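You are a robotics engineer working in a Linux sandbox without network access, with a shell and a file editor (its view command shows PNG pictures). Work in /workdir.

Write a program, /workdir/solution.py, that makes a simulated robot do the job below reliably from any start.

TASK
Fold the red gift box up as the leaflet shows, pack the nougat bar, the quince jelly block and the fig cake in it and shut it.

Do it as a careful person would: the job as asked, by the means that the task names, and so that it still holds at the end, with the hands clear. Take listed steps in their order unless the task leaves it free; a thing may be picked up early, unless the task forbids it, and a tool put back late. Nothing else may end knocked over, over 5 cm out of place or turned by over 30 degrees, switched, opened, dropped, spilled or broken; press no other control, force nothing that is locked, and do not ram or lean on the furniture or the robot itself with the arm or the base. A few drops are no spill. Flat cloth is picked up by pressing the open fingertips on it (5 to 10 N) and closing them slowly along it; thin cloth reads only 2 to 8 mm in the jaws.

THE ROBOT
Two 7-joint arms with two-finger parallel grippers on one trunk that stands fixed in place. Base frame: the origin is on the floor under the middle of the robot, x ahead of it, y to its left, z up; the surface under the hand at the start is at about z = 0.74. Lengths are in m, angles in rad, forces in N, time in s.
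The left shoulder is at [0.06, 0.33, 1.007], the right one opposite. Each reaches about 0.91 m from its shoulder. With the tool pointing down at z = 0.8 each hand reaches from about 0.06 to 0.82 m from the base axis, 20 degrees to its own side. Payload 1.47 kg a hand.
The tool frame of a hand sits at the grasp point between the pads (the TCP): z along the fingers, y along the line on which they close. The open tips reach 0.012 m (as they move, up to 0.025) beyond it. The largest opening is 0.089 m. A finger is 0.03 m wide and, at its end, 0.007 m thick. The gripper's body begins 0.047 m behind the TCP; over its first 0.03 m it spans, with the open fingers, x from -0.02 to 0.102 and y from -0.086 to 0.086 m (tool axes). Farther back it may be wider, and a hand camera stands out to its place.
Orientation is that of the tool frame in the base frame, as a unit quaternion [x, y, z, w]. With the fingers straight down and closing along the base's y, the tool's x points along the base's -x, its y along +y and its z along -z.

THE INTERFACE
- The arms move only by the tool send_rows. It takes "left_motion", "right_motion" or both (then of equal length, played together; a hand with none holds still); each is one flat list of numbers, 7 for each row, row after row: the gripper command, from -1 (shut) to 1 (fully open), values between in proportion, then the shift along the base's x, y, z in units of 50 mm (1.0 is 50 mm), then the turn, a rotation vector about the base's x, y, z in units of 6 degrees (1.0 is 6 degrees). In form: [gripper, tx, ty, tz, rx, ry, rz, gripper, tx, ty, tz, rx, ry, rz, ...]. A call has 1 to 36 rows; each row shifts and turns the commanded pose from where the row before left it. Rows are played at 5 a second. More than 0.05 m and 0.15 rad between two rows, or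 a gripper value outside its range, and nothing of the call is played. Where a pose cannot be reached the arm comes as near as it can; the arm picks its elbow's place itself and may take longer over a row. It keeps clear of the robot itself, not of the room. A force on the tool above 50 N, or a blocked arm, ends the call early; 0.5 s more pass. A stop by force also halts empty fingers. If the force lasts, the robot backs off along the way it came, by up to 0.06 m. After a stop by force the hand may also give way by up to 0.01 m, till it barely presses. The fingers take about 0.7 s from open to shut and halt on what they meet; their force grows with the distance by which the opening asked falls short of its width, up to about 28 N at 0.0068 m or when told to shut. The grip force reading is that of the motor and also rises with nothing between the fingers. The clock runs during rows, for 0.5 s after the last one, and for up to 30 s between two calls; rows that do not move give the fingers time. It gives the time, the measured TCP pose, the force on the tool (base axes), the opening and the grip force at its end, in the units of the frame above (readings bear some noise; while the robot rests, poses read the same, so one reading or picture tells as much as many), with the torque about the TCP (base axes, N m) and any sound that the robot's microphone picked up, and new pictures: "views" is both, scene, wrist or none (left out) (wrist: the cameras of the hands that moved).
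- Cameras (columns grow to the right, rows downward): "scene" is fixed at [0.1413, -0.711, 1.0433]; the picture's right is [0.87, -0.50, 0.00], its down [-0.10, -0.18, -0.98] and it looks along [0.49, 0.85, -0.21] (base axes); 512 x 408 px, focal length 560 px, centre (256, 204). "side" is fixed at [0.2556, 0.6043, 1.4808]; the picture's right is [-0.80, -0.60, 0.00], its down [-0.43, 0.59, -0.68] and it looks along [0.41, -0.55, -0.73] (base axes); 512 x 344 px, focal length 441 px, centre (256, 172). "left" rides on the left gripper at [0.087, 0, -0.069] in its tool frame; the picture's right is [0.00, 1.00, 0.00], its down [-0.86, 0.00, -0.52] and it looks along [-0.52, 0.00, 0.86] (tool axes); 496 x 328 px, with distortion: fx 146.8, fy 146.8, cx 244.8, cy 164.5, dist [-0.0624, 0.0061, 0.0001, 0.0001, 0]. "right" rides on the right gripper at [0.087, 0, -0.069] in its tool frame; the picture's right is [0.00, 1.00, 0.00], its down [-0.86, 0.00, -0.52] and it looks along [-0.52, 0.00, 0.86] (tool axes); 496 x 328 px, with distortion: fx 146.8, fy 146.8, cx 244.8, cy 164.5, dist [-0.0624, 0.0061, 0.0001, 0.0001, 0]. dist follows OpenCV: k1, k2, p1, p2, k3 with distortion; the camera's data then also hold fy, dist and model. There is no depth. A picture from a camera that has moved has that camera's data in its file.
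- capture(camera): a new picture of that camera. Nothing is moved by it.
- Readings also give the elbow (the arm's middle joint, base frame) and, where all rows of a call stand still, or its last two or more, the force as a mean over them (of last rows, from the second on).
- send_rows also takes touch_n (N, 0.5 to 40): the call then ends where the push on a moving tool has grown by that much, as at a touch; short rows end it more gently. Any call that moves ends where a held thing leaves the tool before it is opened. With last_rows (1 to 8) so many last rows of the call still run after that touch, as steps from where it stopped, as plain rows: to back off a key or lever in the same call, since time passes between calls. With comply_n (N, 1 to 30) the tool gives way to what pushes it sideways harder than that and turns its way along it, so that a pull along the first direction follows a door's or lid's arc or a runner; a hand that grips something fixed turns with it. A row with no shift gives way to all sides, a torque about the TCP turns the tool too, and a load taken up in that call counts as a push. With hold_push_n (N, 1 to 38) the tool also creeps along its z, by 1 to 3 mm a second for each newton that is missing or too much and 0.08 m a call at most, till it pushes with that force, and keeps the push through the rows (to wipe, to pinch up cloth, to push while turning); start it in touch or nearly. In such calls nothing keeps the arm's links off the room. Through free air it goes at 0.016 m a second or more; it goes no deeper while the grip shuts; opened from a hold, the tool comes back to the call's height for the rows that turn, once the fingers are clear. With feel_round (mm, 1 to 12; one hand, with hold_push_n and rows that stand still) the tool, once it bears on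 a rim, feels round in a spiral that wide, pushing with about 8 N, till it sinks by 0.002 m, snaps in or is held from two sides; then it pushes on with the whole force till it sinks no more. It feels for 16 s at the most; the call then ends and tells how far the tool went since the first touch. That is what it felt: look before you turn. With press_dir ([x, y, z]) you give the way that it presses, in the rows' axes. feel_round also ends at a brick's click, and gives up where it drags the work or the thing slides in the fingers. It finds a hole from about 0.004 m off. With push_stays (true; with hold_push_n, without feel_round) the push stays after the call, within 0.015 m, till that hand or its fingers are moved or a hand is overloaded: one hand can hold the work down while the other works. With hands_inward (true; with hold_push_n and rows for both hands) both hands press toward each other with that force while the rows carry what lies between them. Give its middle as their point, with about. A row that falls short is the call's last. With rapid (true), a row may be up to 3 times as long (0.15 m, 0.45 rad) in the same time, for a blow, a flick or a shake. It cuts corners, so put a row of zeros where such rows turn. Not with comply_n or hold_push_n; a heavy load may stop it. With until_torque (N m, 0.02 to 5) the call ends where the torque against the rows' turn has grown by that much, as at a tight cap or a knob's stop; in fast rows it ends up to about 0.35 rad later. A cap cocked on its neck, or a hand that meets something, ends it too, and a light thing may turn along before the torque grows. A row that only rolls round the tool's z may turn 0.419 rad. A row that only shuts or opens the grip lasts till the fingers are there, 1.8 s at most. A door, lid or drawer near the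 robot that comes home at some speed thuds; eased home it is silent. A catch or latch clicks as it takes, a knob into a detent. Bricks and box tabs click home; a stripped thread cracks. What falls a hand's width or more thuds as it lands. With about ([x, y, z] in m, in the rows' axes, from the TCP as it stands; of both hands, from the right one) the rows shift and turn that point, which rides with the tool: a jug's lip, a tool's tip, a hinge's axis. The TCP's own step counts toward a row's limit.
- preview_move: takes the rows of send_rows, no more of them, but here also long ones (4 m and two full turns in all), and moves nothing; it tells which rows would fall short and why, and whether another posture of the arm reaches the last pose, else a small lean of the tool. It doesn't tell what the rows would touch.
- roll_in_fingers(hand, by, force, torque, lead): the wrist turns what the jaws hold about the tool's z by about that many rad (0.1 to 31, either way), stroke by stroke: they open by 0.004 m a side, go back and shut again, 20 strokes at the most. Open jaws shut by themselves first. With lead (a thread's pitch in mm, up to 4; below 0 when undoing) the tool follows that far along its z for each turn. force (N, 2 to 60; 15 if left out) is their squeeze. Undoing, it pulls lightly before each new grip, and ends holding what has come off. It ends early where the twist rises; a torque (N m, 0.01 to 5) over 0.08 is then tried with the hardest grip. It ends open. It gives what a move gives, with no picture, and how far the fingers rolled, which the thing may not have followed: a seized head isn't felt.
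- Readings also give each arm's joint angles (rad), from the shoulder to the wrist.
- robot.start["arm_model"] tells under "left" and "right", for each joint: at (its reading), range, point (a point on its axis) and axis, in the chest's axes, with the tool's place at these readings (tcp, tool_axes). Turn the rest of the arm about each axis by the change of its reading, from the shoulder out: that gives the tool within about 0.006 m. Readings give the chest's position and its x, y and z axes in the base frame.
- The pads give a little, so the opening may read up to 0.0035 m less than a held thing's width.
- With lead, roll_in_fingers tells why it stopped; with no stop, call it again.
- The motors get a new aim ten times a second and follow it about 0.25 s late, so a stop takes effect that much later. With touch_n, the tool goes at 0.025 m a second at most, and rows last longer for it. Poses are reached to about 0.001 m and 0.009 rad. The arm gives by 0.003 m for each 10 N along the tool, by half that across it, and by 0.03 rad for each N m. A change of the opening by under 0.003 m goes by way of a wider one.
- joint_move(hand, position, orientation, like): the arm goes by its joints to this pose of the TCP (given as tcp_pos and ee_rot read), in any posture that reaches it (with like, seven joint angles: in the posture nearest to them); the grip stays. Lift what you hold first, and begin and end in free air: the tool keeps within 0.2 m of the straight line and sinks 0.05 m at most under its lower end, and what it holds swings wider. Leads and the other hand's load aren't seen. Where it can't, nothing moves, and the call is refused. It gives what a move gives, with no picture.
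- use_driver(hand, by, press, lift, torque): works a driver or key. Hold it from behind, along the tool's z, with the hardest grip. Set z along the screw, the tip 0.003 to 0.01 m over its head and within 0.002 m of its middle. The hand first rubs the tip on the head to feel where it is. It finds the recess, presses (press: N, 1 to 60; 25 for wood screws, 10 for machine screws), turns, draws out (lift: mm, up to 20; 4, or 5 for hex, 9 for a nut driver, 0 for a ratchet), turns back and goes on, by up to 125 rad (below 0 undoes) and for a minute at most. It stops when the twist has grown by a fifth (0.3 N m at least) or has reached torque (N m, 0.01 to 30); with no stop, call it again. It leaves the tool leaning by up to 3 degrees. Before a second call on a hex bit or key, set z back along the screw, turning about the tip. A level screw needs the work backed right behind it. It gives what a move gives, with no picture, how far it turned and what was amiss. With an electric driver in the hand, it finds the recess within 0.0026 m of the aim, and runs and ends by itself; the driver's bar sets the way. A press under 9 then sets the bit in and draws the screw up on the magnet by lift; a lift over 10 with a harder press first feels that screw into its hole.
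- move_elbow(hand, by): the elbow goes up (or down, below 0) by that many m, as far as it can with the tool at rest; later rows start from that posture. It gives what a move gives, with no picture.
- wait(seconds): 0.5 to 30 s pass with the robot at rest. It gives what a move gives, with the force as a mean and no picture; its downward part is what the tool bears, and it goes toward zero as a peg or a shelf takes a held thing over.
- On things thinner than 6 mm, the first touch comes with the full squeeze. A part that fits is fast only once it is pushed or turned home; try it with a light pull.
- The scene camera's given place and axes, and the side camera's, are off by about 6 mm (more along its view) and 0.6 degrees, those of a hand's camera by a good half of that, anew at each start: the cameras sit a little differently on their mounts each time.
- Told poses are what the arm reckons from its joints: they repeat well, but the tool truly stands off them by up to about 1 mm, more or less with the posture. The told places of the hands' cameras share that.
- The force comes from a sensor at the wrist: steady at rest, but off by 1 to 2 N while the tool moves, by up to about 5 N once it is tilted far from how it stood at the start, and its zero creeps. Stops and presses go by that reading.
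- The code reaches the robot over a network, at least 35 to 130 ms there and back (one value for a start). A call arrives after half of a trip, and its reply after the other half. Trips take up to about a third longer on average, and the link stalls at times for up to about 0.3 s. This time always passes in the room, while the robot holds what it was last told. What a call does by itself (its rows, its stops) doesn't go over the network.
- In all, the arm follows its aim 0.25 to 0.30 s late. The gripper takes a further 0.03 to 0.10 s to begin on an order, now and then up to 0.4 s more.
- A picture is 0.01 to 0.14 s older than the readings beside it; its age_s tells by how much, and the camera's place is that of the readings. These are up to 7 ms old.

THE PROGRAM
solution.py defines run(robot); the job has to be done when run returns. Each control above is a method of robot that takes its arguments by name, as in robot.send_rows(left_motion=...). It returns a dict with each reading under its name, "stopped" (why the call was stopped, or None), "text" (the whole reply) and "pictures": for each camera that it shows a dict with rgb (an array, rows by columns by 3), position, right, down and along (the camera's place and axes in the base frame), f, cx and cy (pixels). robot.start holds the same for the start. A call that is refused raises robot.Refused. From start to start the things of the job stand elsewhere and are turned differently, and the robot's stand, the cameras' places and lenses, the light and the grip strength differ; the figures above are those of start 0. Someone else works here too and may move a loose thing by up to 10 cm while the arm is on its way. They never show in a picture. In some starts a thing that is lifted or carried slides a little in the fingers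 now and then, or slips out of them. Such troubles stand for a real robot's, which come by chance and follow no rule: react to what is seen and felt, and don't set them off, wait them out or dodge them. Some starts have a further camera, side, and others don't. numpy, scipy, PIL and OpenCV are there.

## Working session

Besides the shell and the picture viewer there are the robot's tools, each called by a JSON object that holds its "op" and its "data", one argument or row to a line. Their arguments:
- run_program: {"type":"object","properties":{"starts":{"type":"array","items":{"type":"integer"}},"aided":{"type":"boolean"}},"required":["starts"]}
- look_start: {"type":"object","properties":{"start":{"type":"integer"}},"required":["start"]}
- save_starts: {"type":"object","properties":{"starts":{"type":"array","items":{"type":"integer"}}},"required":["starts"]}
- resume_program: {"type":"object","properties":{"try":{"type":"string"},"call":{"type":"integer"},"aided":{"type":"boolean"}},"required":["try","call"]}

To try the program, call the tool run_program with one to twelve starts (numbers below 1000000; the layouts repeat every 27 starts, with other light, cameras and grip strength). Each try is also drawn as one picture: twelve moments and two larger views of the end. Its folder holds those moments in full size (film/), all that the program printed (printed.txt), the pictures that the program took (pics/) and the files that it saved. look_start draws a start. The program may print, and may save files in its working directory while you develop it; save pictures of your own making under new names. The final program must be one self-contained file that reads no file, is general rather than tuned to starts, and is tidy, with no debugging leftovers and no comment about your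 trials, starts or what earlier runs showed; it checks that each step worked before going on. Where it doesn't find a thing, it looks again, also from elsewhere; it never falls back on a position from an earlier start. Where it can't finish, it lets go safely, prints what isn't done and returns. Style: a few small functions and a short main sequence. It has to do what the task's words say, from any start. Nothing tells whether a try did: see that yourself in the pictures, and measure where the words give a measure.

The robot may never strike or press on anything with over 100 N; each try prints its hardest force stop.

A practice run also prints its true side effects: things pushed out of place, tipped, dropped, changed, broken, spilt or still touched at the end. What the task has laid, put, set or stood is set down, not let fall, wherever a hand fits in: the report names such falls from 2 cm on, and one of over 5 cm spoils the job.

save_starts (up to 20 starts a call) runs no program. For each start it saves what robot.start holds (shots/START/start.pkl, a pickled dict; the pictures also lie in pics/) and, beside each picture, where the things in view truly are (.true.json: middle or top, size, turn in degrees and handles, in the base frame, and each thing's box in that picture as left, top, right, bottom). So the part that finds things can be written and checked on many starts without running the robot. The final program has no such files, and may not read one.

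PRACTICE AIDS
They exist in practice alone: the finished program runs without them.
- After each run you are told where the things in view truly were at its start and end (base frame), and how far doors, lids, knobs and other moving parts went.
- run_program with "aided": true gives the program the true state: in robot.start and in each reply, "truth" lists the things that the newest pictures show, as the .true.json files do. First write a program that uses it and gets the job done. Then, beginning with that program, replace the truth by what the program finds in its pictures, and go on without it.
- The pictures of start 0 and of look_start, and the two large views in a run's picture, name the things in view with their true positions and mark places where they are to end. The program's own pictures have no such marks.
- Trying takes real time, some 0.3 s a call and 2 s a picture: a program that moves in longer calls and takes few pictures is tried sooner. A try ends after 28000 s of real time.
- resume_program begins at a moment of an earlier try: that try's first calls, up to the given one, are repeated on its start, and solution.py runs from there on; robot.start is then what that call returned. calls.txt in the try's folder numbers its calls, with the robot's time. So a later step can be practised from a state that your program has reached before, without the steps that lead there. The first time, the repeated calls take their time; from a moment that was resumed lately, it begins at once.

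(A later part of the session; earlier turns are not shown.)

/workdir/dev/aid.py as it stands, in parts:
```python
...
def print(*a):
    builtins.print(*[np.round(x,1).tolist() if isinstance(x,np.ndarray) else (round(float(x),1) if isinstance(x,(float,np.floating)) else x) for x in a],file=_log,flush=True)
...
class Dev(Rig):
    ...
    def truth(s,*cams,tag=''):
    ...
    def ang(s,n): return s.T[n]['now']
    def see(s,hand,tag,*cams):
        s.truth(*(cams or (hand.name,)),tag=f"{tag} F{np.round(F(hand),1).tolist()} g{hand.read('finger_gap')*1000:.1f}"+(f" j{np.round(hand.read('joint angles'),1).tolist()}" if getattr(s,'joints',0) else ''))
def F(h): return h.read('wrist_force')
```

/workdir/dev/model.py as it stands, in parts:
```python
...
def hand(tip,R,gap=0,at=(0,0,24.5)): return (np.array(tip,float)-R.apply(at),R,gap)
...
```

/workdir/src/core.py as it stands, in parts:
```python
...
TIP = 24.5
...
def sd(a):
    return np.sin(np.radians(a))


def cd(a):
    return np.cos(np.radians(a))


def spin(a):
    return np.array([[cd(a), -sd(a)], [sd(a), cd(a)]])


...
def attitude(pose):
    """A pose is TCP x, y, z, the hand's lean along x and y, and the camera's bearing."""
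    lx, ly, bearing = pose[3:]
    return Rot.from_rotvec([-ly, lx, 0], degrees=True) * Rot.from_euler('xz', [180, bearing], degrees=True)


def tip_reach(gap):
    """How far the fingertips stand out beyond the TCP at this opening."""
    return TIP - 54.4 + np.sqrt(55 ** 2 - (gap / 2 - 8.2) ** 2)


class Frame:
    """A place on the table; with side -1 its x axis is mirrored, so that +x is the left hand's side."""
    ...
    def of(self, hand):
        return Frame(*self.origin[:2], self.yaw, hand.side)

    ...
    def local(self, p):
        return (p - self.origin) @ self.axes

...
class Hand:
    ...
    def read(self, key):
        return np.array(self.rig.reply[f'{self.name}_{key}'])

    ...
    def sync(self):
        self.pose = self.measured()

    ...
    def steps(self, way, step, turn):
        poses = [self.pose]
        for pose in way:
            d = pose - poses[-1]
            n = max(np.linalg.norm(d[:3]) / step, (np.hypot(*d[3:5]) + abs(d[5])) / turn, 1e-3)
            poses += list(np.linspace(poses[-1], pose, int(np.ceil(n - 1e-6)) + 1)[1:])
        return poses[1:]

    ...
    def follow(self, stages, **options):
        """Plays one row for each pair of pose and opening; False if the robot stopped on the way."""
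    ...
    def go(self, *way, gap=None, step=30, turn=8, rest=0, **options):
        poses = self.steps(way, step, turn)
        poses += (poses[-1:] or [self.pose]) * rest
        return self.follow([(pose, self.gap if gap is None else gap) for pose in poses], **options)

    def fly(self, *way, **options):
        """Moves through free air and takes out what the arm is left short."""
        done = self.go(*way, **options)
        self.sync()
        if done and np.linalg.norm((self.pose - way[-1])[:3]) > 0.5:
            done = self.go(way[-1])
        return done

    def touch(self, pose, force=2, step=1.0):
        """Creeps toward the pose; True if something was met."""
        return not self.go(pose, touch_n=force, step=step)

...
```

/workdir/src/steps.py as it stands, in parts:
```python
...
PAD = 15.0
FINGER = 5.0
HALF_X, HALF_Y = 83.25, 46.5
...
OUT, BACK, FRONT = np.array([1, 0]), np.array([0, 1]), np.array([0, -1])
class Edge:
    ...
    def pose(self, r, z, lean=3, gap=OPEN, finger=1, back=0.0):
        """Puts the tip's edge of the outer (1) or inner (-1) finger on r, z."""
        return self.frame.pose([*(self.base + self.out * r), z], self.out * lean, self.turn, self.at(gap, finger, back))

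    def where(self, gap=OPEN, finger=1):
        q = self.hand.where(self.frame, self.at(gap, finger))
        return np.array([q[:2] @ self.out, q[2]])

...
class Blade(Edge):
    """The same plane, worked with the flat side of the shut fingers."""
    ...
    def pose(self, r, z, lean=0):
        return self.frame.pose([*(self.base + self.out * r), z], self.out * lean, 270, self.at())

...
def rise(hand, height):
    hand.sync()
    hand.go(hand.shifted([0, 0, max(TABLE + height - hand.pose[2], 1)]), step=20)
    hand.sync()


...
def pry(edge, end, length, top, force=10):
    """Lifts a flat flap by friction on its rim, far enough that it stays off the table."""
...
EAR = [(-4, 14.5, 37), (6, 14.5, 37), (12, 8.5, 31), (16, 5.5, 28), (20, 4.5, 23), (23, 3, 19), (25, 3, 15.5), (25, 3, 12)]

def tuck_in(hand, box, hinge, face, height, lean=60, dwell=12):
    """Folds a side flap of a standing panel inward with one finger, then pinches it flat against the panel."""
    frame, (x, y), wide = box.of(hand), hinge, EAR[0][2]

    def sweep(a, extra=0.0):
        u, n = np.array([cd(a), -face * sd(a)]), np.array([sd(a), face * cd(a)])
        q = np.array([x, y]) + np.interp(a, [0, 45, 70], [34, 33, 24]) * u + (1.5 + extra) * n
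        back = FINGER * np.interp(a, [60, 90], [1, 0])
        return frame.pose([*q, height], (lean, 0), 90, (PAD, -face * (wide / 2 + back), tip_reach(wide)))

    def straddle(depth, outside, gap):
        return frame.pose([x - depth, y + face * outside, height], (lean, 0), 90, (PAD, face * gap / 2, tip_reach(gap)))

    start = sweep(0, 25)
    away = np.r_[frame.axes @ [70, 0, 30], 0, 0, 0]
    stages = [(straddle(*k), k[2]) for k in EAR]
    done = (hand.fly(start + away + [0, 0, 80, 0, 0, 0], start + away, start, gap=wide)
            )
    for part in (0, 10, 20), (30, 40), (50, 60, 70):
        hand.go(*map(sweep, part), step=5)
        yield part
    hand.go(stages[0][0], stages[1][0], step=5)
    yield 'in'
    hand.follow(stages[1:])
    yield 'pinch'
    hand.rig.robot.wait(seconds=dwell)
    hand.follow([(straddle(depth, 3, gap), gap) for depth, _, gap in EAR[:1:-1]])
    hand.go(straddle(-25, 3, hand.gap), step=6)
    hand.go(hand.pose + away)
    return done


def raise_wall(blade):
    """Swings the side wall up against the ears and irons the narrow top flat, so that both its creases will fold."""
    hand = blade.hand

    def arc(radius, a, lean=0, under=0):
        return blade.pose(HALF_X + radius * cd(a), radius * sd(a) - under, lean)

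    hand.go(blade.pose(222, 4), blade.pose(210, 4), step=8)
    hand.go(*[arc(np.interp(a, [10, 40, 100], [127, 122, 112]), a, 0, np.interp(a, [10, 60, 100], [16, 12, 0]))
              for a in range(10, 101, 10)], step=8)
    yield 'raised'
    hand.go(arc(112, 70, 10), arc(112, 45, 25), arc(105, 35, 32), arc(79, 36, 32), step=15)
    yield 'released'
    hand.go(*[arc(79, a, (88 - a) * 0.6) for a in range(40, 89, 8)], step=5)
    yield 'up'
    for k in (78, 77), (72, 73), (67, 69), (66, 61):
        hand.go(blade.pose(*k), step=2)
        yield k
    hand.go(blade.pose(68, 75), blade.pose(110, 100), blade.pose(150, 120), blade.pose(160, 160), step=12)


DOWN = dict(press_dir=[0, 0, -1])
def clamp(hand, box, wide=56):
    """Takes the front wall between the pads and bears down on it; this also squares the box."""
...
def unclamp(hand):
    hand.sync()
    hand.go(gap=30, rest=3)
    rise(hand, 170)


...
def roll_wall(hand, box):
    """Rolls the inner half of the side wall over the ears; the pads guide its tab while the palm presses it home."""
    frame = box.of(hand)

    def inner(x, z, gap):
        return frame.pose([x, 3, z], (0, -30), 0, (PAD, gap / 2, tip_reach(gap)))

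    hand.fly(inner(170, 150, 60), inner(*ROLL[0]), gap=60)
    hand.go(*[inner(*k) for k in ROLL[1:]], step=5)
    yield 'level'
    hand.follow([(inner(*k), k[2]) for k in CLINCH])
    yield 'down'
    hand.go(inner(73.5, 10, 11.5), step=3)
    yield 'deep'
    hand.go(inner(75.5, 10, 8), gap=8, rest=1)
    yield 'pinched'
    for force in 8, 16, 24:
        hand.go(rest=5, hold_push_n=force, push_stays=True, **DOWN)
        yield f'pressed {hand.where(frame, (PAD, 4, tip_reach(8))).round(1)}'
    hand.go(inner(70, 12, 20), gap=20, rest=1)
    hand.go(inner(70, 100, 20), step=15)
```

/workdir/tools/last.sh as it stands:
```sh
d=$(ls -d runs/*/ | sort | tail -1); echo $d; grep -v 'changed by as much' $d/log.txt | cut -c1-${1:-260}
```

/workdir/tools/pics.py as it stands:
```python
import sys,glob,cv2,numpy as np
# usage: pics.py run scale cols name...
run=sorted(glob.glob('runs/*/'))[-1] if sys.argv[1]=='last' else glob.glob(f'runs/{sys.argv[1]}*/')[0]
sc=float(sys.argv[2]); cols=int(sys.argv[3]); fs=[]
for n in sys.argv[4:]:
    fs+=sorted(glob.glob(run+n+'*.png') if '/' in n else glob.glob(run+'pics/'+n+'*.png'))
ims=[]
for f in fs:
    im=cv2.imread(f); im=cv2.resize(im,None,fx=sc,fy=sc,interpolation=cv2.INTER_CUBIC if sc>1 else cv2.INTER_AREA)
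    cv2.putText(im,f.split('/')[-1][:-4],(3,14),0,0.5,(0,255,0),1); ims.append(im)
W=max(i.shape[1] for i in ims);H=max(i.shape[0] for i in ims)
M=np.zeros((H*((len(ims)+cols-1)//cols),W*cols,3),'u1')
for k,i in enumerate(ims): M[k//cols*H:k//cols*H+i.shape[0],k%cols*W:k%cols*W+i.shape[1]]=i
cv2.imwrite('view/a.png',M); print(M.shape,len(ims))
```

```bash
cd /workdir
python - <<'E'
s=open('src/steps.py').read()
a=s.index("def tuck_in"); b=s.index("def raise_wall")
new='''def tuck_in(hand, box, hinge, face, height, lean=60, dwell=12):
    """Folds a side flap of a standing panel inward with one finger, then pinches it flat against the panel."""
    frame, (x, y), wide = box.of(hand), hinge, EAR[0][2]

    def on_flap(a, radius, clear):
        return np.array([x, y]) + radius * np.array([cd(a), -face * sd(a)]) + clear * np.array([sd(a), face * cd(a)])

    def low(a, clear=1.5):
        """Pushing low down keeps the panel from leaning over, which would jam the flap on the floor."""
        return frame.pose([*on_flap(a, 34, clear), height - 24], (lean, 0), 90 + face * 25, (-PAD, -face * FINGER, TIP))

    def high(a, radius, gap):
        back = FINGER * np.interp(a, [60, 90], [1, 0])
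        return frame.pose([*on_flap(a, radius, 1.5), height], (lean, 0), 90, (PAD, -face * (gap / 2 + back), tip_reach(gap)))

    def straddle(depth, outside, gap):
        return frame.pose([x - depth, y + face * outside, height], (lean, 0), 90, (PAD, face * gap / 2, tip_reach(gap)))

    start = low(0, 22)
    away = np.r_[frame.axes @ [70, 0, 30], 0, 0, 0]
    stages = [(straddle(*k), k[2]) for k in EAR]
    hand.fly(start + away + [0, 0, 80, 0, 0, 0], start + away, start, gap=0)
    for part in (0, 10, 20), (30, 40):
        hand.go(*map(low, part), step=5)
        yield part
    hand.go(high(55, 26, 0), high(70, 24, 0), step=5)
    yield 70
    hand.follow([(high(70, 24, gap), gap) for gap in np.linspace(0, wide, 5)[1:]])
    hand.go(stages[0][0], stages[1][0], step=5)
    yield 'in'
    hand.follow(stages[1:])
    yield 'pinch'
    hand.rig.robot.wait(seconds=dwell)
    hand.follow([(straddle(depth, 3, gap), gap) for depth, _, gap in EAR[:1:-1]])
    hand.go(straddle(-25, 3, hand.gap), step=6)
    hand.go(hand.pose + away)


'''
s=s[:a]+new+s[b:]
a=s.index("    for force in 8, 16, 24:"); b=s.index("    hand.go(inner(70, 12, 20)")
s=s[:a]+'''    hand.go(rest=6, hold_push_n=24, push_stays=True, **DOWN)
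    yield f'pressed {hand.where(frame, (PAD, 4, tip_reach(8))).round(1)}'
    hand.go(gap=13, rest=2)
    yield 'open'
    for force in 22, 30, 36:
        hand.go(rest=5, hold_push_n=force, push_stays=True, **DOWN)
        yield f'pressed {hand.where(frame, (PAD, 6.5, tip_reach(13))).round(1)}'
'''+s[b:]
open('src/steps.py','w').write(s)
E
python - <<'E'
import sys; sys.path.insert(0,'/workdir/src')
from steps import *
for side in(1,-1):
  class H: pass
  H.side=side
  f=Frame(490,85,-90).of(H)
  for face in(1,-1):
    p=f.pose([114,48*face,11],(60,0),90+face*25,(-PAD,-face*5,TIP))
    print(side,face,[f.local(p[:3]+attitude(p).apply(np.multiply(a,[1,side,1]))).round().tolist() for a in[(-15,-face*5,TIP),(15,-face*5,TIP),(-15,face*5,TIP),(95,0,-75)]])
E
```

```text
1 1 [[114.0, 48.0, 11.0], [100.0, 61.0, 35.0], [116.0, 57.0, 7.0], [151.0, 99.0, 145.0]]
1 -1 [[114.0, -48.0, 11.0], [100.0, -61.0, 35.0], [116.0, -57.0, 7.0], [151.0, -99.0, 145.0]]
-1 1 [[114.0, 48.0, 11.0], [100.0, 61.0, 35.0], [116.0, 57.0, 7.0], [151.0, 99.0, 145.0]]
-1 -1 [[114.0, -48.0, 11.0], [100.0, -61.0, 35.0], [116.0, -57.0, 7.0], [151.0, -99.0, 145.0]]
```

{"op": "resume_program", "data": {
  "try": "034_start9",
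  "call": 83,
  "aided": true
}}

```text
start 9: the program ran to its end; ended at 521 s after 262 calls; force stops 0; side effects: none; picture: runs/040_start9/film.png
truly, at the start (base frame, m): red gift box middle [0.486, 0.082, 0.741], turned -84.0 degrees; nougat bar middle [0.393, -0.123, 0.748], turned 56.0 degrees; red gift box inside top [0.49, 0.082, 0.743], turned -84.0 degrees; quince jelly block middle [0.729, -0.168, 0.748], turned -45.0 degrees; fig cake middle [0.667, 0.328, 0.748], turned -143.0 degrees; cross head middle [0.525, 0.445, 0.753], turned 135.0 degrees; red gift box left inner wall middle [0.466, 0.265, 0.741], turned to -0.0 degrees (shut 90.0, open 0.0); red gift box left wall top middle [0.469, 0.231, 0.741], turned to -0.0 degrees (shut 90.0, open 0.0); red gift box left back ear middle [0.551, 0.19, 0.741], turned to 0.0 degrees (shut 90.0, open 0.0); red gift box left outer wall middle [0.473, 0.196, 0.741], turned to -0.0 degrees (shut 90.0, open 0.0); red gift box left lid wing middle [0.628, 0.193, 0.741], turned to 0.0 degrees (shut 90.0, open 0.0); cross head middle [0.605, 0.51, 0.753], turned 110.0 degrees; bell cover middle [0.695, 0.44, 0.752], turned 90.0 degrees; finial nut middle [0.5, 0.53, 0.756], turned 90.0 degrees; red gift box right front ear middle [0.421, -0.026, 0.741], turned to -0.0 degrees (shut 90.0, open 0.0); red gift box left front ear middle [0.399, 0.173, 0.741], turned to -0.0 degrees (shut 90.0, open 0.0)
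truly, at the end (base frame, m): red gift box middle [0.489, 0.091, 0.741], turned -84.0 degrees; nougat bar middle [0.393, -0.123, 0.748], turned 56.0 degrees; quince jelly block middle [0.729, -0.168, 0.748], turned -45.0 degrees; fig cake middle [0.667, 0.328, 0.748], turned -143.0 degrees; red gift box right inner wall middle [0.5, -0.002, 0.807], turned to 71.2 degrees (shut 90.0, open 0.0); red gift box right lid wing middle [0.553, 0.003, 0.848], turned to 1.5 degrees (shut 90.0, open 0.0); red gift box right wall top middle [0.503, -0.031, 0.794], turned to 39.6 degrees (shut 90.0, open 0.0); red gift box right back ear middle [0.528, 0.015, 0.774], turned to 88.2 degrees (shut 90.0, open 0.0); red gift box right front ear middle [0.471, 0.009, 0.772], turned to 89.3 degrees (shut 90.0, open 0.0); red gift box right outer wall middle [0.501, -0.011, 0.766], turned to 51.0 degrees (shut 90.0, open 0.0); red gift box lid middle [0.544, 0.097, 0.849], turned to 6.8 degrees (shut 90.0, open 0.0); red gift box tuck flap middle [0.536, 0.097, 0.92], turned to 16.5 degrees (shut 90.0, open 0.0); red gift box back wall middle [0.54, 0.097, 0.773], turned to 82.8 degrees (shut 90.0, open 0.0); red gift box front wall middle [0.442, 0.086, 0.773], turned to 88.0 degrees (shut 90.0, open 0.0); red gift box left wall top middle [0.481, 0.171, 0.804], turned to 91.5 degrees (shut 90.0, open 0.0); red gift box left inner wall middle [0.481, 0.167, 0.774], turned to 87.8 degrees (shut 90.0, open 0.0)
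truly, parts that move: red gift box left inner wall turns from 90 (shut) to 0 (open) degrees: -0 at the start, -0 to 105 on the way, 87.8 at the end; red gift box left wall top turns from 90 (shut) to 0 (open) degrees: -0 at the start, -0.4 to 94.3 on the way, 91.5 at the end; red gift box left back ear turns from 90 (shut) to 0 (open) degrees: 0 at the start, -6.8 to 159.3 on the way, 89.4 at the end; red gift box left outer wall turns from 90 (shut) to 0 (open) degrees: -0 at the start, -0.1 to 90.9 on the way, 89.5 at the end; red gift box left lid wing turns from 90 (shut) to 0 (open) degrees: 0 at the start, 0 to 0 on the way, -0 at the end; red gift box right front ear turns from 90 (shut) to 0 (open) degrees: -0 at the start, -0 to 161.6 on the way, 89.3 at the end; red gift box left front ear turns from 90 (shut) to 0 (open) degrees: -0 at the start, -0 to 162.2 on the way, 89.4 at the end; red gift box right wall top turns from 90 (shut) to 0 (open) degrees: 1.5 at the start, 0.6 to 70.2 on the way, 39.6 at the end
```

```bash
cd /workdir; sh tools/last.sh; tail -1 runs/040*/calls.txt
```

```text
runs/040_start9/
   [2]  back=86 front=81 lid=9 rbe=-7 rfe=1 rtop=2 tuck=17 box=(487, 82, 741, -84, 0)
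True [-4.9, -3.3, 16.5] 3.3 [25.6, -48.4, 41.8]
   [14]  back=84 front=88 lfe=1 rtop=1 box=(487, 80, 742, -85, 0)
[24.5, -47.8, 41.8]
   [19] (0, 10, 20) F[1.2, 0.6, -0.7] g0.0 back=92 front=89 lbe=21 box=(487, 80, 742, -85, 1)
   [22] (30, 40) F[1.4, 0.5, -0.5] g0.0 back=93 lbe=40 box=(487, 80, 743, -85, 1)
   [25] 70 F[4.0, 9.0, 1.7] g0.0 back=94 front=90 lbe=42 rout=1 box=(487, 80, 743, -85, 2)
   [29] in F[0.0, 1.3, 0.0] g37.2 back=92 front=88 lbe=108 box=(488, 80, 742, -85, 0)
   [32] pinch F[-0.4, 0.9, -0.5] g12.3 back=89 lbe=159 lid=8
   [37]  back=86 lbe=95 box=(489, 81, 742, -85, 0)
   [42] (0, 10, 20) F[-1.4, -0.6, -0.8] g0.0 lfe=25
   [45] (30, 40) F[-1.2, 0.2, -0.5] g0.0 lfe=44
   [48] 70 F[-0.1, 1.7, -0.8] g0.0 front=87 lfe=69 box=(490, 81, 742, -85, 0)
   [52] in F[-0.3, 1.3, -0.9] g37.2 lfe=108
   [55] pinch F[1.5, -0.1, -0.3] g12.3 lfe=162
   [60]  lfe=97 box=(491, 82, 742, -85, 0)
True
   [72]  lin=19 box=(492, 79, 742, -86, 0)
   [75] raised F[-0.2, -0.1, 0.5] g0.0 back=85 lin=43 lout=76 ltop=10 box=(492, 80, 741, -85, 0)
   [77] released F[0.3, -0.5, -0.4] g0.0 lin=23 lout=35 ltop=1 box=(492, 80, 742, -85, 0)
   [79] up F[0.0, 0.3, 0.1] g0.0 front=86 lout=85
   [81] (78, 77) F[0.6, 1.8, 1.0] g0.0 lin=25 lout=91 ltop=5
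   [83] (72, 73) F[-0.4, 3.5, 5.5] g0.0 lbe=98 lfe=102 lin=38 ltop=22 box=(492, 80, 741, -85, 0)
   [85] (67, 69) F[0.1, 2.1, 4.0] g0.0 ltop=46
   [87] (66, 61) F[-2.2, 0.7, 10.7] g0.0 lin=24 ltop=86
   [90]  lfe=97 ltop=42 box=(492, 80, 742, -85, 0)
   [96] level F[0.4, 0.1, 0.9] g60.0 lbe=95 lin=30 lout=90 ltop=63 box=(492, 80, 741, -85, 0)
   [99] down F[1.5, 0.0, 5.0] g17.7 lbe=90 lfe=91 lin=88 lout=89 ltop=80
   [102] deep F[0.1, 2.9, 9.7] g13.5 lbe=89 lfe=89 lin=105 lout=90 ltop=70
   [105] pinched F[0.1, 3.3, 6.9] g9.6 lin=101 ltop=80
  HEARD 106 click
  NOTE 106 ['heard: click']
   [108] pressed [75.9  3.4  9.3] F[-2.0, 6.5, 22.6] g9.3 lbe=90 lfe=90 lin=87 ltop=93
   [111] open F[-2.0, 6.7, 21.0] g13.2 lbe=91 lfe=91 lin=85 ltop=94
   [114] pressed [71.7  2.7  8.5] F[-0.7, 5.7, 20.7] g13.2 box=(492, 80, 742, -85, 0)
   [117] pressed [71.   2.6  8.3] F[-3.5, 7.9, 29.7] g13.5 box=(492, 80, 741, -85, 0)
   [120] pressed [70.7  2.5  8.2] F[-4.8, 9.8, 34.2] g13.5 
   [125]  front=88 lbe=89 lfe=89 box=(492, 80, 743, -85, 2)
[-0.7, -2.8, 16.2] [23.9, -48.9, 40.1]
   [130]  rout=0 box=(489, 79, 741, -85, 0)
True [-4.1, 2.4, 13.6] 3.3 [26.7, -47.8, 41.5]
   [141]  box=(490, 81, 742, -84, 0)
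[25.7, -48.6, 41.5]
   [146] (0, 10, 20) F[1.8, -0.6, -0.1] g0.0 rbe=27 box=(490, 80, 742, -84, 1)
   [149] (30, 40) F[1.5, -0.4, -0.4] g0.0 rbe=46
   [152] 70 F[1.0, -1.3, -0.9] g0.0 back=90 front=89 rbe=71 box=(490, 80, 743, -84, 2)
   [156] in F[0.5, -0.9, -0.6] g36.3 front=88 rbe=110 box=(490, 80, 742, -84, 1)
   [159] pinch F[0.6, -1.6, -0.6] g12.3 front=87 rbe=159 box=(491, 80, 742, -84, 0)
   [164]  rbe=95
   [169] (0, 10, 20) F[-1.5, -0.1, -0.6] g0.0 rfe=24 box=(492, 80, 742, -84, 0)
   [172] (30, 40) F[-1.5, -0.6, -1.0] g0.0 rfe=43
   [175] 70 F[0.0, -1.1, -0.4] g0.0 rfe=67 box=(493, 80, 742, -84, 0)
   [179] in F[1.2, -0.8, -0.6] g37.5 rfe=106 box=(493, 80, 742, -84, 1)
   [182] pinch F[1.1, 0.7, 0.2] g12.0 rfe=162
   [187]  rfe=96 box=(493, 80, 742, -84, 0)
True
   [199]  front=86 lin=86 rin=22 box=(494, 82, 742, -83, 0)
   [202] raised F[-0.1, -0.6, 0.5] g0.0 back=82 front=87 lid=7 lin=88 ltop=92 rin=51 rout=66 rtop=12 rwing=1 box=(490, 90, 741, -84, 0)
   [204] released F[0.4, 0.0, -0.3] g0.0 back=83 rin=28 rout=30 rtop=4 rwing=2
   [206] up F[0.1, -0.9, 0.8] g0.0 rin=31 rout=76 rtop=6 box=(490, 90, 742, -84, 0)
   [208] (78, 77) F[0.0, -0.7, 0.3] g0.0 rout=83
   [210] (72, 73) F[0.3, -0.7, 0.3] g0.0 rin=29 rout=90
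   [212] (67, 69) F[-1.9, -6.2, 5.3] g0.0 front=86 rbe=97 rfe=109 rin=28 rout=91 rtop=10 box=(490, 90, 741, -84, 0)
   [214] (66, 61) F[-3.1, -7.8, 17.0] g0.0 front=85 rbe=110 rfe=127 rout=92 rtop=14 box=(492, 92, 741, -84, 0)
   [217]  front=86 rbe=95 rfe=96 rout=49 box=(492, 92, 742, -84, 0)
   [223] level F[0.1, -1.4, 1.4] g61.5 rfe=99 rin=67 rout=91 rtop=21 box=(492, 92, 741, -84, 0)
   [226] down F[0.7, 0.0, 1.9] g14.7 rbe=90 rfe=90 rin=127 rout=90 rtop=44
   [229] deep F[0.0, -1.0, 8.2] g13.2 rin=122 rtop=53
   [232] pinched F[1.6, -0.9, 6.7] g10.5 rin=121 rtop=57
   [235] pressed [75.7  3.7 11.5] F[-3.3, -7.0, 23.6] g9.9 rfe=89 rin=109 rtop=70
   [238] open F[-2.2, -6.0, 22.6] g13.5 rbe=91 rfe=91 rtop=69
   [241] pressed [71.2  3.3 10.8] F[-3.2, -6.2, 22.3] g13.5 
   [244] pressed [71.   3.3 10.6] F[-4.5, -8.0, 30.1] g14.1 rtop=70
   [247] pressed [70.7  3.4 10.4] F[-5.6, -10.0, 36.0] g14.1 box=(492, 92, 741, -83, 0)
   [252]  front=88 rbe=88 rfe=89 rin=71 rout=51 rtop=40 box=(492, 92, 743, -84, 2)
[0.8, 1.4, 15.4] [13.7, -48.7, 32.6]
   [257]  tuck=16 box=(489, 91, 741, -84, 0)
345 520.8 s send_rows
```

```bash
cd /workdir
python - <<'E'
s=open('src/steps.py').read()
s=s.replace('''        return frame.pose([*on_flap(a, 34, clear), height - 24], (lean, 0), 90 + face * 25, (-PAD, -face * FINGER, TIP))
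''','''        yaw = max(a - 35, 0) * (face > 0)
        return frame.pose([*on_flap(a, 34, clear), height - 24], spin(-yaw) @ (lean, 0), 90 + face * 25 + yaw, (-PAD, -face * FINGER, TIP))
''')
s=s.replace('''    for part in (0, 10, 20), (30, 40):
        hand.go(*map(low, part), step=5)
        yield part
    hand.go(high(55, 26, 0), high(70, 24, 0), step=5)
''','''    for part in (0, 10, 20, 30, 40), (50, 60, 70 if face > 0 else 60):
        hand.go(*map(low, part), step=5)
        yield part
    hand.go(high(70, 24, 0), step=5)
''')
a=s.index("    hand.go(inner(75.5, 10, 8)"); b=s.index("    hand.go(inner(70, 12, 20)")
s=s[:a]+'''    hand.go(inner(80, 10, 0), gap=0, rest=1)
    yield 'pinched'
    for gap in 0, 8, 13:
        hand.go(gap=gap, rest=2)
        hand.go(rest=5, hold_push_n=22, push_stays=True, **DOWN)
        yield f'pressed {gap} {hand.where(frame, (PAD, 4, tip_reach(8))).round(1)}'
'''+s[b:]
open('src/steps.py','w').write(s)
E
python - <<'E'
import sys; sys.path.insert(0,'/workdir/src')
from steps import *
for side in(1,-1):
  class H: pass
  H.side=side
  f=Frame(490,85,-90).of(H)
  for yaw in(0,35):
    face=1
    p=f.pose([93,15,11],spin(-yaw)@(60,0),90+face*25+yaw,(-PAD,-face*5,TIP))
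    print(side,yaw,[f.local(p[:3]+attitude(p).apply(np.multiply(a,[1,side,1]))).round().tolist() for a in[(-15,-face*5,TIP),(15,-face*5,TIP),(-15,face*5,TIP),(95,0,-75)]])
E
cat > solution.py <<'E'
import sys; sys.path.insert(0,'/workdir/dev')
from aid import *
from steps import *
def ears(r,w,box):
    w.go(box.of(w).pose([200,-30,200],(20,0),90))
    for face in(-1,1):
        for tag in tuck_in(w,box,(80,face*46.5),face,35): r.see(w,tag,w.name,'scene')
        box=r.truth(w.name,'scene')
    rise(w,150)
    return box
def side(r,w,box):
    b=Blade(w,box,OUT,-15)
    print(pry(b,215,66,52)); box=r.truth(w.name,'scene'); b=Blade(w,box,OUT,-15)
    for tag in raise_wall(b): r.see(w,tag)
    box=r.truth(w.name,'scene')
    for tag in roll_wall(w,box): r.see(w,tag,w.name,'scene')
    return r.truth(w.name,'scene','side')
def grab(r,h,box):
    h.go(box.of(h).pose([140,-60,200],(10,0),(h.side*(box.yaw+270-h.pose[5]))),box.of(h).pose([140,-60,200],(10,0),270))
    print(clamp(h,box),F(h),h.read('finger_gap')*1000,h.where(box.of(h))); return r.truth('scene','side')
def drop(r,h,box):
    unclamp(h); h.go(box.of(h).pose([170,-60,200],(10,0),270)); return r.truth('scene','side')
def run(robot):
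    r=Dev(robot); L=r.left; R=r.right
    L.pose[5]=450; L.sync(); R.pose[5]=186; R.sync()
    box=r.truth('scene','side')
    L.go(box.of(L).pose([170,40,260],(10,0),270)); rise(R,150)
    box=grab(r,R,box); box=ears(r,L,box); box=drop(r,R,box)
    box=grab(r,L,box); box=ears(r,R,box); box=side(r,R,box); box=drop(r,L,box)
    box=grab(r,R,box); box=side(r,L,box); box=drop(r,R,box)
    r.truth('left','right')
E
```

```text
1 0 [[93.0, 15.0, 11.0], [79.0, 28.0, 35.0], [95.0, 24.0, 7.0], [130.0, 66.0, 145.0]]
1 35 [[93.0, 15.0, 11.0], [89.0, 33.0, 35.0], [100.0, 21.0, 7.0], [153.0, 35.0, 145.0]]
-1 0 [[93.0, 15.0, 11.0], [79.0, 28.0, 35.0], [95.0, 24.0, 7.0], [130.0, 66.0, 145.0]]
-1 35 [[93.0, 15.0, 11.0], [89.0, 33.0, 35.0], [100.0, 21.0, 7.0], [153.0, 35.0, 145.0]]
```

{"op": "resume_program", "data": {
  "try": "034_start9",
  "call": 83,
  "aided": true
}}

```text
start 9: the program ran to its end; ended at 544 s after 273 calls; force stops 0; side effects: none; picture: runs/041_start9/film.png
truly, at the start (base frame, m): red gift box middle [0.486, 0.082, 0.741], turned -84.0 degrees; nougat bar middle [0.393, -0.123, 0.748], turned 56.0 degrees; red gift box inside top [0.49, 0.082, 0.743], turned -84.0 degrees; quince jelly block middle [0.729, -0.168, 0.748], turned -45.0 degrees; fig cake middle [0.667, 0.328, 0.748], turned -143.0 degrees; cross head middle [0.525, 0.445, 0.753], turned 135.0 degrees; red gift box left inner wall middle [0.466, 0.265, 0.741], turned to -0.0 degrees (shut 90.0, open 0.0); red gift box left wall top middle [0.469, 0.231, 0.741], turned to -0.0 degrees (shut 90.0, open 0.0); red gift box left back ear middle [0.551, 0.19, 0.741], turned to 0.0 degrees (shut 90.0, open 0.0); red gift box left outer wall middle [0.473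, 0.196, 0.741], turned to -0.0 degrees (shut 90.0, open 0.0); red gift box left lid wing middle [0.628, 0.193, 0.741], turned to 0.0 degrees (shut 90.0, open 0.0); cross head middle [0.605, 0.51, 0.753], turned 110.0 degrees; bell cover middle [0.695, 0.44, 0.752], turned 90.0 degrees; finial nut middle [0.5, 0.53, 0.756], turned 90.0 degrees; red gift box right front ear middle [0.421, -0.026, 0.741], turned to -0.0 degrees (shut 90.0, open 0.0); red gift box left front ear middle [0.399, 0.173, 0.741], turned to -0.0 degrees (shut 90.0, open 0.0)
truly, at the end (base frame, m): red gift box middle [0.494, 0.082, 0.741], turned -84.0 degrees; nougat bar middle [0.393, -0.123, 0.748], turned 56.0 degrees; red gift box inside top [0.498, 0.083, 0.743], turned -84.0 degrees; quince jelly block middle [0.729, -0.168, 0.748], turned -45.0 degrees; fig cake middle [0.667, 0.328, 0.748], turned -143.0 degrees; red gift box left lid wing middle [0.536, 0.182, 0.848], turned to -0.0 degrees (shut 90.0, open 0.0); red gift box left wall top middle [0.486, 0.162, 0.805], turned to 85.4 degrees (shut 90.0, open 0.0); red gift box left inner wall middle [0.487, 0.159, 0.774], turned to 93.9 degrees (shut 90.0, open 0.0); red gift box left outer wall middle [0.486, 0.166, 0.773], turned to 89.5 degrees (shut 90.0, open 0.0); red gift box left back ear middle [0.516, 0.165, 0.773], turned to 89.3 degrees (shut 90.0, open 0.0); red gift box left front ear middle [0.458, 0.159, 0.773], turned to 89.3 degrees (shut 90.0, open 0.0); red gift box lid middle [0.545, 0.088, 0.849], turned to 7.1 degrees (shut 90.0, open 0.0); red gift box tuck flap middle [0.536, 0.087, 0.92], turned to 16.3 degrees (shut 90.0, open 0.0); red gift box back wall middle [0.544, 0.087, 0.773], turned to 84.4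 degrees (shut 90.0, open 0.0); red gift box front wall middle [0.446, 0.078, 0.773], turned to 86.0 degrees (shut 90.0, open 0.0); red gift box right wall top middle [0.502, 0.003, 0.804], turned to 93.7 degrees (shut 90.0, open 0.0)
truly, parts that move: red gift box left inner wall turns from 90 (shut) to 0 (open) degrees: -0 at the start, -0 to 110.1 on the way, 93.9 at the end; red gift box left wall top turns from 90 (shut) to 0 (open) degrees: -0 at the start, -0.1 to 85.6 on the way, 85.4 at the end; red gift box left back ear turns from 90 (shut) to 0 (open) degrees: 0 at the start, -6.8 to 161.7 on the way, 89.3 at the end; red gift box left outer wall turns from 90 (shut) to 0 (open) degrees: -0 at the start, -0.1 to 91 on the way, 89.5 at the end; red gift box left lid wing turns from 90 (shut) to 0 (open) degrees: 0 at the start, 0 to 0 on the way, -0 at the end; red gift box right front ear turns from 90 (shut) to 0 (open) degrees: -0 at the start, -0 to 161.7 on the way, 89.3 at the end; red gift box left front ear turns from 90 (shut) to 0 (open) degrees: -0 at the start, -0 to 162.8 on the way, 89.3 at the end; red gift box right wall top turns from 90 (shut) to 0 (open) degrees: 1.5 at the start, 0.7 to 94.6 on the way, 93.7 at the end
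```

```bash
cd /workdir; sh tools/last.sh; tail -1 runs/041*/calls.txt
```

```text
runs/041_start9/
   [2]  back=86 front=81 lid=9 rbe=-7 rfe=1 rtop=2 tuck=17 box=(487, 82, 741, -84, 0)
True [-4.6, -4.0, 16.3] 3.3 [24.6, -48.3, 42.5]
   [13]  back=84 front=88 lfe=1 rtop=1 box=(487, 80, 742, -85, 0)
   [19] (0, 10, 20, 30, 40) F[-1.5, 0.6, -0.6] g0.0 lbe=-7 lfe=44 box=(488, 81, 742, -85, 0)
   [22] (50, 60, 60) F[-1.6, 2.1, -0.8] g0.0 lfe=78
   [25] 70 F[-1.0, 0.8, -0.5] g0.0 lfe=72
   [29] in F[0.1, 1.2, -0.7] g37.2 lfe=109 box=(489, 81, 742, -85, 0)
   [32] pinch F[1.3, 0.3, 0.4] g12.3 lfe=163
   [37]  front=87 lfe=98 box=(489, 82, 742, -85, 0)
   [42] (0, 10, 20, 30, 40) F[1.9, 0.6, -0.3] g0.0 back=93 front=88 lbe=40 box=(489, 82, 742, -85, 1)
   [45] (50, 60, 70) F[0.4, 1.2, 0.3] g0.0 back=91 front=87 lbe=71 box=(489, 82, 741, -85, 0)
   [48] 70 F[1.1, 1.0, -0.5] g0.0 back=93 front=89 lbe=66 box=(489, 82, 743, -85, 1)
   [52] in F[0.6, 0.9, -0.6] g37.2 back=91 front=87 lbe=104 box=(489, 82, 742, -85, 0)
   [55] pinch F[0.5, 1.4, -0.4] g10.5 back=90 lbe=162 lid=8 box=(490, 82, 742, -85, 0)
   [60]  back=86 lbe=93 box=(490, 82, 741, -85, 0)
   [66]  front=85
True [-4.3, 2.5, 15.0] 3.3 [25.6, -48.1, 41.5]
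   [74]  back=85 front=88 box=(491, 82, 742, -84, 0)
   [80] (0, 10, 20, 30, 40) F[-1.3, -0.2, -0.3] g0.0 front=87 rfe=44 box=(492, 82, 742, -84, 0)
   [83] (50, 60, 60) F[-1.3, -2.5, -0.7] g0.0 rfe=75
   [86] 70 F[-0.1, -0.7, -0.1] g0.0 rfe=70
   [90] in F[0.4, -1.4, -1.1] g36.3 rfe=109
   [93] pinch F[1.4, -0.7, -0.3] g12.0 rfe=162 box=(493, 82, 742, -84, 0)
   [98]  lfe=97 rfe=97 box=(493, 82, 741, -84, 0)
   [103] (0, 10, 20, 30, 40) F[1.4, -0.2, -0.9] g0.0 back=93 front=88 rbe=42 box=(493, 81, 743, -84, 1)
   [106] (50, 60, 70) F[1.9, -0.8, -0.5] g0.0 back=92 front=87 rbe=74 box=(493, 81, 742, -84, 1)
   [109] 70 F[0.4, -0.7, -0.9] g0.0 front=88 rbe=70 box=(493, 82, 743, -84, 2)
   [113] in F[0.5, -0.5, -0.4] g36.3 back=90 front=87 rbe=110 box=(493, 82, 742, -84, 0)
   [116] pinch F[1.0, -0.4, -1.0] g12.0 rbe=160
   [121]  back=86 lid=7 rbe=96 box=(493, 81, 742, -84, 0)
True
   [134]  rin=23 box=(494, 84, 742, -84, 0)
   [137] raised F[0.7, -0.1, 0.9] g0.0 front=86 rin=44 rout=78 rtop=10 box=(494, 83, 742, -84, 0)
   [139] released F[0.0, 0.3, -0.4] g0.0 back=84 rin=24 rout=35 rtop=1
   [141] up F[0.3, -0.5, 0.5] g0.0 rout=87 box=(494, 83, 741, -84, 0)
   [143] (78, 77) F[-1.0, -2.5, 1.7] g0.0 rfe=99 rin=32 rout=91 rtop=9
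   [145] (72, 73) F[-0.8, -4.4, 4.0] g0.0 rbe=100 rfe=108 rin=41 rtop=25
   [147] (67, 69) F[0.8, -1.4, 3.1] g0.0 rbe=99 rin=42 rtop=45
   [149] (66, 61) F[-1.2, -2.0, 9.2] g0.0 rin=25 rtop=85
   [152]  rfe=97 box=(494, 83, 742, -84, 0)
   [158] level F[0.3, -0.1, 0.1] g60.0 rbe=96 rin=32 rout=90 rtop=62 box=(494, 83, 741, -84, 0)
   [161] down F[0.4, 0.8, 6.1] g16.8 lout=1 rbe=91 rfe=91 rin=92 rtop=77
  STOP 162 stopped in row 5 (right hand): the held thing left the tool; the commanded pose is now the measured  [-0.7, 2.2, 17.0] [1.2, -0.3, 1.8]
  HEARD 162 click
  NOTE 162 ['heard: click']
   [165] deep F[0.5, -1.2, 3.1] g11.7 front=87 rbe=90 rfe=90 rin=96 rtop=84 box=(494, 83, 742, -84, 1)
   [168] pinched F[1.3, -1.9, 3.1] g9.6 rbe=89 rfe=89 rin=97
   [172] pressed 0 [76.3  3.8 10.2] F[-3.8, -8.0, 22.2] g9.6 front=86 rin=96 box=(494, 83, 741, -84, 0)
   [176] pressed 8 [76.   3.8  9.2] F[-4.3, -7.2, 21.7] g9.6 rbe=90 rin=86 rtop=95
   [180] pressed 13 [74.   4.1  8.9] F[-3.8, -6.2, 23.4] g13.2 rfe=90 rtop=94
   [185]  front=89 rbe=89 rfe=89 rin=85 box=(494, 83, 744, -84, 3)
   [190]  lout=0 box=(490, 83, 741, -83, 0)
True [-5.0, -2.3, 17.0] 3.3 [26.1, -47.2, 42.8]
   [199]  box=(491, 83, 742, -84, 1)
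True
   [211]  front=87 lin=21 ltop=1 box=(493, 82, 742, -84, 0)
   [214] raised F[-0.2, -0.1, 0.6] g0.0 lin=40 lout=80 ltop=9 rin=86 box=(494, 82, 741, -84, 0)
   [216] released F[0.3, 0.1, -0.3] g0.0 lin=23 lout=37 ltop=1 box=(494, 82, 742, -84, 0)
   [218] up F[0.2, 0.5, 0.2] g0.0 lout=87
   [220] (78, 77) F[0.6, 3.4, 2.2] g0.0 lbe=94 lin=29 lout=91 ltop=8
   [222] (72, 73) F[-1.1, 4.3, 4.4] g0.0 lbe=97 lfe=104 lin=38 ltop=30 box=(494, 82, 741, -84, 0)
   [224] (67, 69) F[-0.3, 1.9, 3.9] g0.0 lin=39 ltop=50
   [226] (66, 61) F[-2.0, 0.4, 10.4] g0.0 front=86 lin=23 ltop=86 box=(495, 82, 741, -84, 0)
   [229]  front=87 lfe=98 box=(495, 83, 742, -84, 0)
   [235] level F[0.6, 0.1, 1.0] g60.0 front=86 lbe=93 lin=31 lout=90 ltop=63
   [238] down F[0.1, 0.4, 8.2] g15.6 lbe=90 lfe=91 lin=96 ltop=75 box=(495, 83, 741, -84, 0)
  STOP 239 stopped in row 5 (left hand): the held thing left the tool; the commanded pose is now the measured o [0.3, 0.9, 1.1] [-0.4, -1.4, 16.0]
   [242] deep F[-2.0, 2.7, 7.0] g11.7 lbe=89 lfe=89 lin=109 ltop=70
   [245] pinched F[-1.2, 1.8, 5.7] g9.3 lin=110
   [249] pressed 0 [75.9  3.8 11.9] F[-6.4, 6.5, 21.5] g9.3 lbe=90 lfe=90
  HEARD 250 click
  NOTE 250 ['heard: click']
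   [253] pressed 8 [75.2  3.5 10. ] F[-4.6, 4.9, 20.8] g9.6 lin=99 ltop=82
   [257] pressed 13 [73.4  3.3  9.5] F[-4.3, 4.8, 23.1] g13.2 lbe=91 lfe=91 lin=95 ltop=84 box=(496, 83, 741, -84, 0)
   [262]  lbe=89 lfe=89 lin=94 ltop=86 box=(496, 83, 742, -84, 0)
   [267]  ltop=85 tuck=16 box=(494, 82, 741, -84, 0)
   [269]  
356 543.6 s capture
```

```bash
cd /workdir; cp src/steps.py dev/steps_041.py; python tools/pics.py last 1 2 $(ls runs/041*/pics | grep png | tail -4 | sed 's/.png//' | tr '\n' ' ')
```

```text
(816, 1024, 3) 4
```

View /workdir/view/a.png

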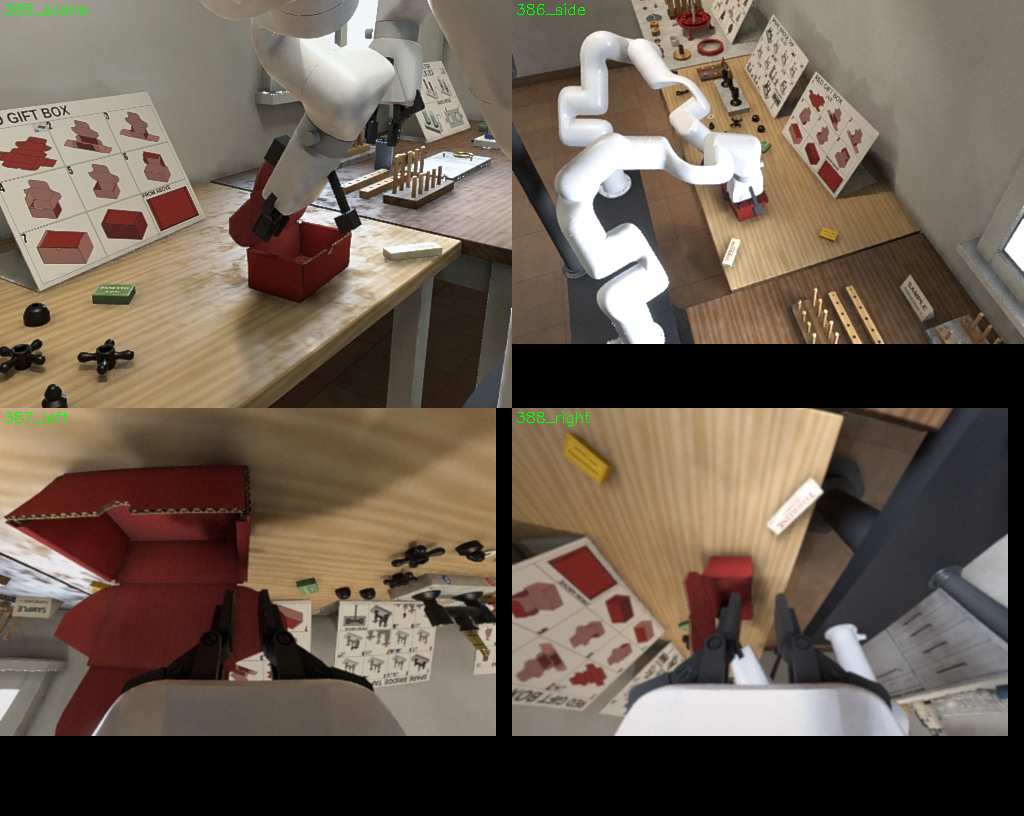

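```bash
cd /workdir
cat >> src/steps.py <<'E'


def steady(hand, box, force=28):
    """Bears down on the top of the side wall with one fingertip, clear of the lid's way."""
    frame = box.of(hand)

    def pose(z):
        return frame.pose([81, -14, z], (30, 0), 0, (0, 10, tip_reach(20)))

    hand.fly(pose(110) + np.r_[frame.axes @ [30, 0, 0], 0, 0, 0], pose(72), gap=20)
    met = hand.touch(pose(60), 3, 1.5)
    hand.go(rest=5, hold_push_n=force, push_stays=True, **DOWN)
    return met


def tuck_pose(frame, back, lid, tuck, x=54):
    """The level hand with the side edge of the tuck flap between its pads."""
    a = np.cumsum([back - 90, lid, tuck])
    y, z = np.array([HALF_Y, 1.5]) + np.array([-sd(a), cd(a)]) @ [62.9, 89.6, 21]
    return frame.pose([x, y, z], (90, 0), 270 - a[2])


def shut(hand, box, back, lid, tuck):
    frame = box.of(hand)
    hand.fly(tuck_pose(frame, back, lid, tuck, 150), tuck_pose(frame, back, lid, tuck), gap=36)
    hand.go(gap=0, rest=3)
    yield 'gripped'
    way = np.array([(back, lid, tuck), (86, 10, 60), (87, 18, 106), (87, 45, 106), (87, 56, 106), (87, 64, 104)])
    for a, b in zip(way, way[1:]):
        hand.go(*[tuck_pose(frame, *k) for k in np.linspace(a, b, 9)[1:]], turn=6)
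        yield b
    hand.go(gap=10, rest=2)
    hand.go(tuck_pose(frame, *way[-1], 130), step=8)
    yield 'left'
E
cat > solution.py <<'E'
import sys; sys.path.insert(0,'/workdir/dev')
from aid import *
from steps import *
def wing(r,w,box):
    b,l=r.ang('back'),r.ang('lid'); y=46.5+62.9*cd(b)-50*sd(b+l-90)
    w.go(box.of(w).pose([200,-30,220],(20,0),90))
    for tag in tuck_in(w,box,(72,y-4),1,125): r.see(w,tag,w.name,'scene')
    return r.truth(w.name,'scene')
def run(robot):
    r=Dev(robot); L=r.left; R=r.right
    L.pose[5]=186; L.sync(); R.pose[5]=-84; R.sync()
    box=r.truth('scene','side','left','right')
    print(steady(L,box),F(L)); box=r.truth('scene','side')
    box=wing(r,R,box)
    rise(L,150); L.go(box.of(L).pose([200,-60,200],(10,0),0))
    R.go(box.of(R).pose([200,-60,200],(10,0),0)); print(steady(R,box),F(R),R.read('joint angles')); box=r.truth('scene','side')
    box=wing(r,L,box)
E
```

```text
(no output)
```

{"op": "resume_program", "data": {
  "try": "041_start9",
  "call": 356,
  "aided": true
}}

```text
start 9: the program ran to its end; ended at 647 s after 69 calls; force stops 0; side effects: gift box right roll is still touched; picture: runs/042_start9/film.png
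truly, at the start (base frame, m): red gift box middle [0.486, 0.082, 0.741], turned -84.0 degrees; nougat bar middle [0.393, -0.123, 0.748], turned 56.0 degrees; red gift box inside top [0.49, 0.082, 0.743], turned -84.0 degrees; quince jelly block middle [0.729, -0.168, 0.748], turned -45.0 degrees; fig cake middle [0.667, 0.328, 0.748], turned -143.0 degrees; cross head middle [0.525, 0.445, 0.753], turned 135.0 degrees; red gift box left inner wall middle [0.466, 0.265, 0.741], turned to -0.0 degrees (shut 90.0, open 0.0); red gift box left wall top middle [0.469, 0.231, 0.741], turned to -0.0 degrees (shut 90.0, open 0.0); red gift box left back ear middle [0.551, 0.19, 0.741], turned to 0.0 degrees (shut 90.0, open 0.0); red gift box left outer wall middle [0.473, 0.196, 0.741], turned to -0.0 degrees (shut 90.0, open 0.0); red gift box left lid wing middle [0.628, 0.193, 0.741], turned to 0.0 degrees (shut 90.0, open 0.0); cross head middle [0.605, 0.51, 0.753], turned 110.0 degrees; bell cover middle [0.695, 0.44, 0.752], turned 90.0 degrees; finial nut middle [0.5, 0.53, 0.756], turned 90.0 degrees; red gift box right front ear middle [0.421, -0.026, 0.741], turned to -0.0 degrees (shut 90.0, open 0.0); red gift box left front ear middle [0.399, 0.173, 0.741], turned to -0.0 degrees (shut 90.0, open 0.0)
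truly, at the end (base frame, m): red gift box middle [0.5, 0.087, 0.741], turned -80.0 degrees; nougat bar middle [0.393, -0.123, 0.748], turned 56.0 degrees; red gift box inside top [0.504, 0.088, 0.743], turned -80.0 degrees; quince jelly block middle [0.729, -0.168, 0.748], turned -45.0 degrees; fig cake middle [0.667, 0.328, 0.748], turned -143.0 degrees; red gift box right wall top middle [0.513, 0.009, 0.804], turned to 94.1 degrees (shut 90.0, open 0.0); red gift box right lid wing middle [0.526, 0.021, 0.844], turned to 97.1 degrees (shut 90.0, open 0.0); red gift box right outer wall middle [0.513, 0.005, 0.773], turned to 90.4 degrees (shut 90.0, open 0.0); red gift box right front ear middle [0.485, 0.004, 0.773], turned to 91.2 degrees (shut 90.0, open 0.0); red gift box right inner wall middle [0.512, 0.012, 0.773], turned to 85.3 degrees (shut 90.0, open 0.0); red gift box lid middle [0.536, 0.093, 0.849], turned to 9.0 degrees (shut 90.0, open 0.0); red gift box front wall middle [0.452, 0.079, 0.773], turned to 85.9 degrees (shut 90.0, open 0.0); red gift box back wall middle [0.545, 0.095, 0.773], turned to 91.2 degrees (shut 90.0, open 0.0); red gift box left lid wing middle [0.503, 0.157, 0.844], turned to 100.6 degrees (shut 90.0, open 0.0); red gift box tuck flap middle [0.516, 0.09, 0.918], turned to 16.3 degrees (shut 90.0, open 0.0); red gift box left wall top middle [0.486, 0.166, 0.804], turned to 94.1 degrees (shut 90.0, open 0.0)
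truly, parts that move: red gift box left inner wall turns from 90 (shut) to 0 (open) degrees: -0 at the start, -0 to 110.1 on the way, 85.3 at the end; red gift box left wall top turns from 90 (shut) to 0 (open) degrees: -0 at the start, -0.1 to 94.9 on the way, 94.1 at the end; red gift box left back ear turns from 90 (shut) to 0 (open) degrees: 0 at the start, -6.8 to 161.7 on the way, 90.6 at the end; red gift box left outer wall turns from 90 (shut) to 0 (open) degrees: -0 at the start, -0.1 to 91 on the way, 89.6 at the end; red gift box left lid wing turns from 90 (shut) to 0 (open) degrees: 0 at the start, 0 to 168.1 on the way, 100.6 at the end; red gift box right front ear turns from 90 (shut) to 0 (open) degrees: -0 at the start, -0 to 161.7 on the way, 91.2 at the end; red gift box left front ear turns from 90 (shut) to 0 (open) degrees: -0 at the start, -0 to 162.8 on the way, 89.7 at the end; red gift box right wall top turns from 90 (shut) to 0 (open) degrees: 1.5 at the start, 0.7 to 94.6 on the way, 94.1 at the end
```

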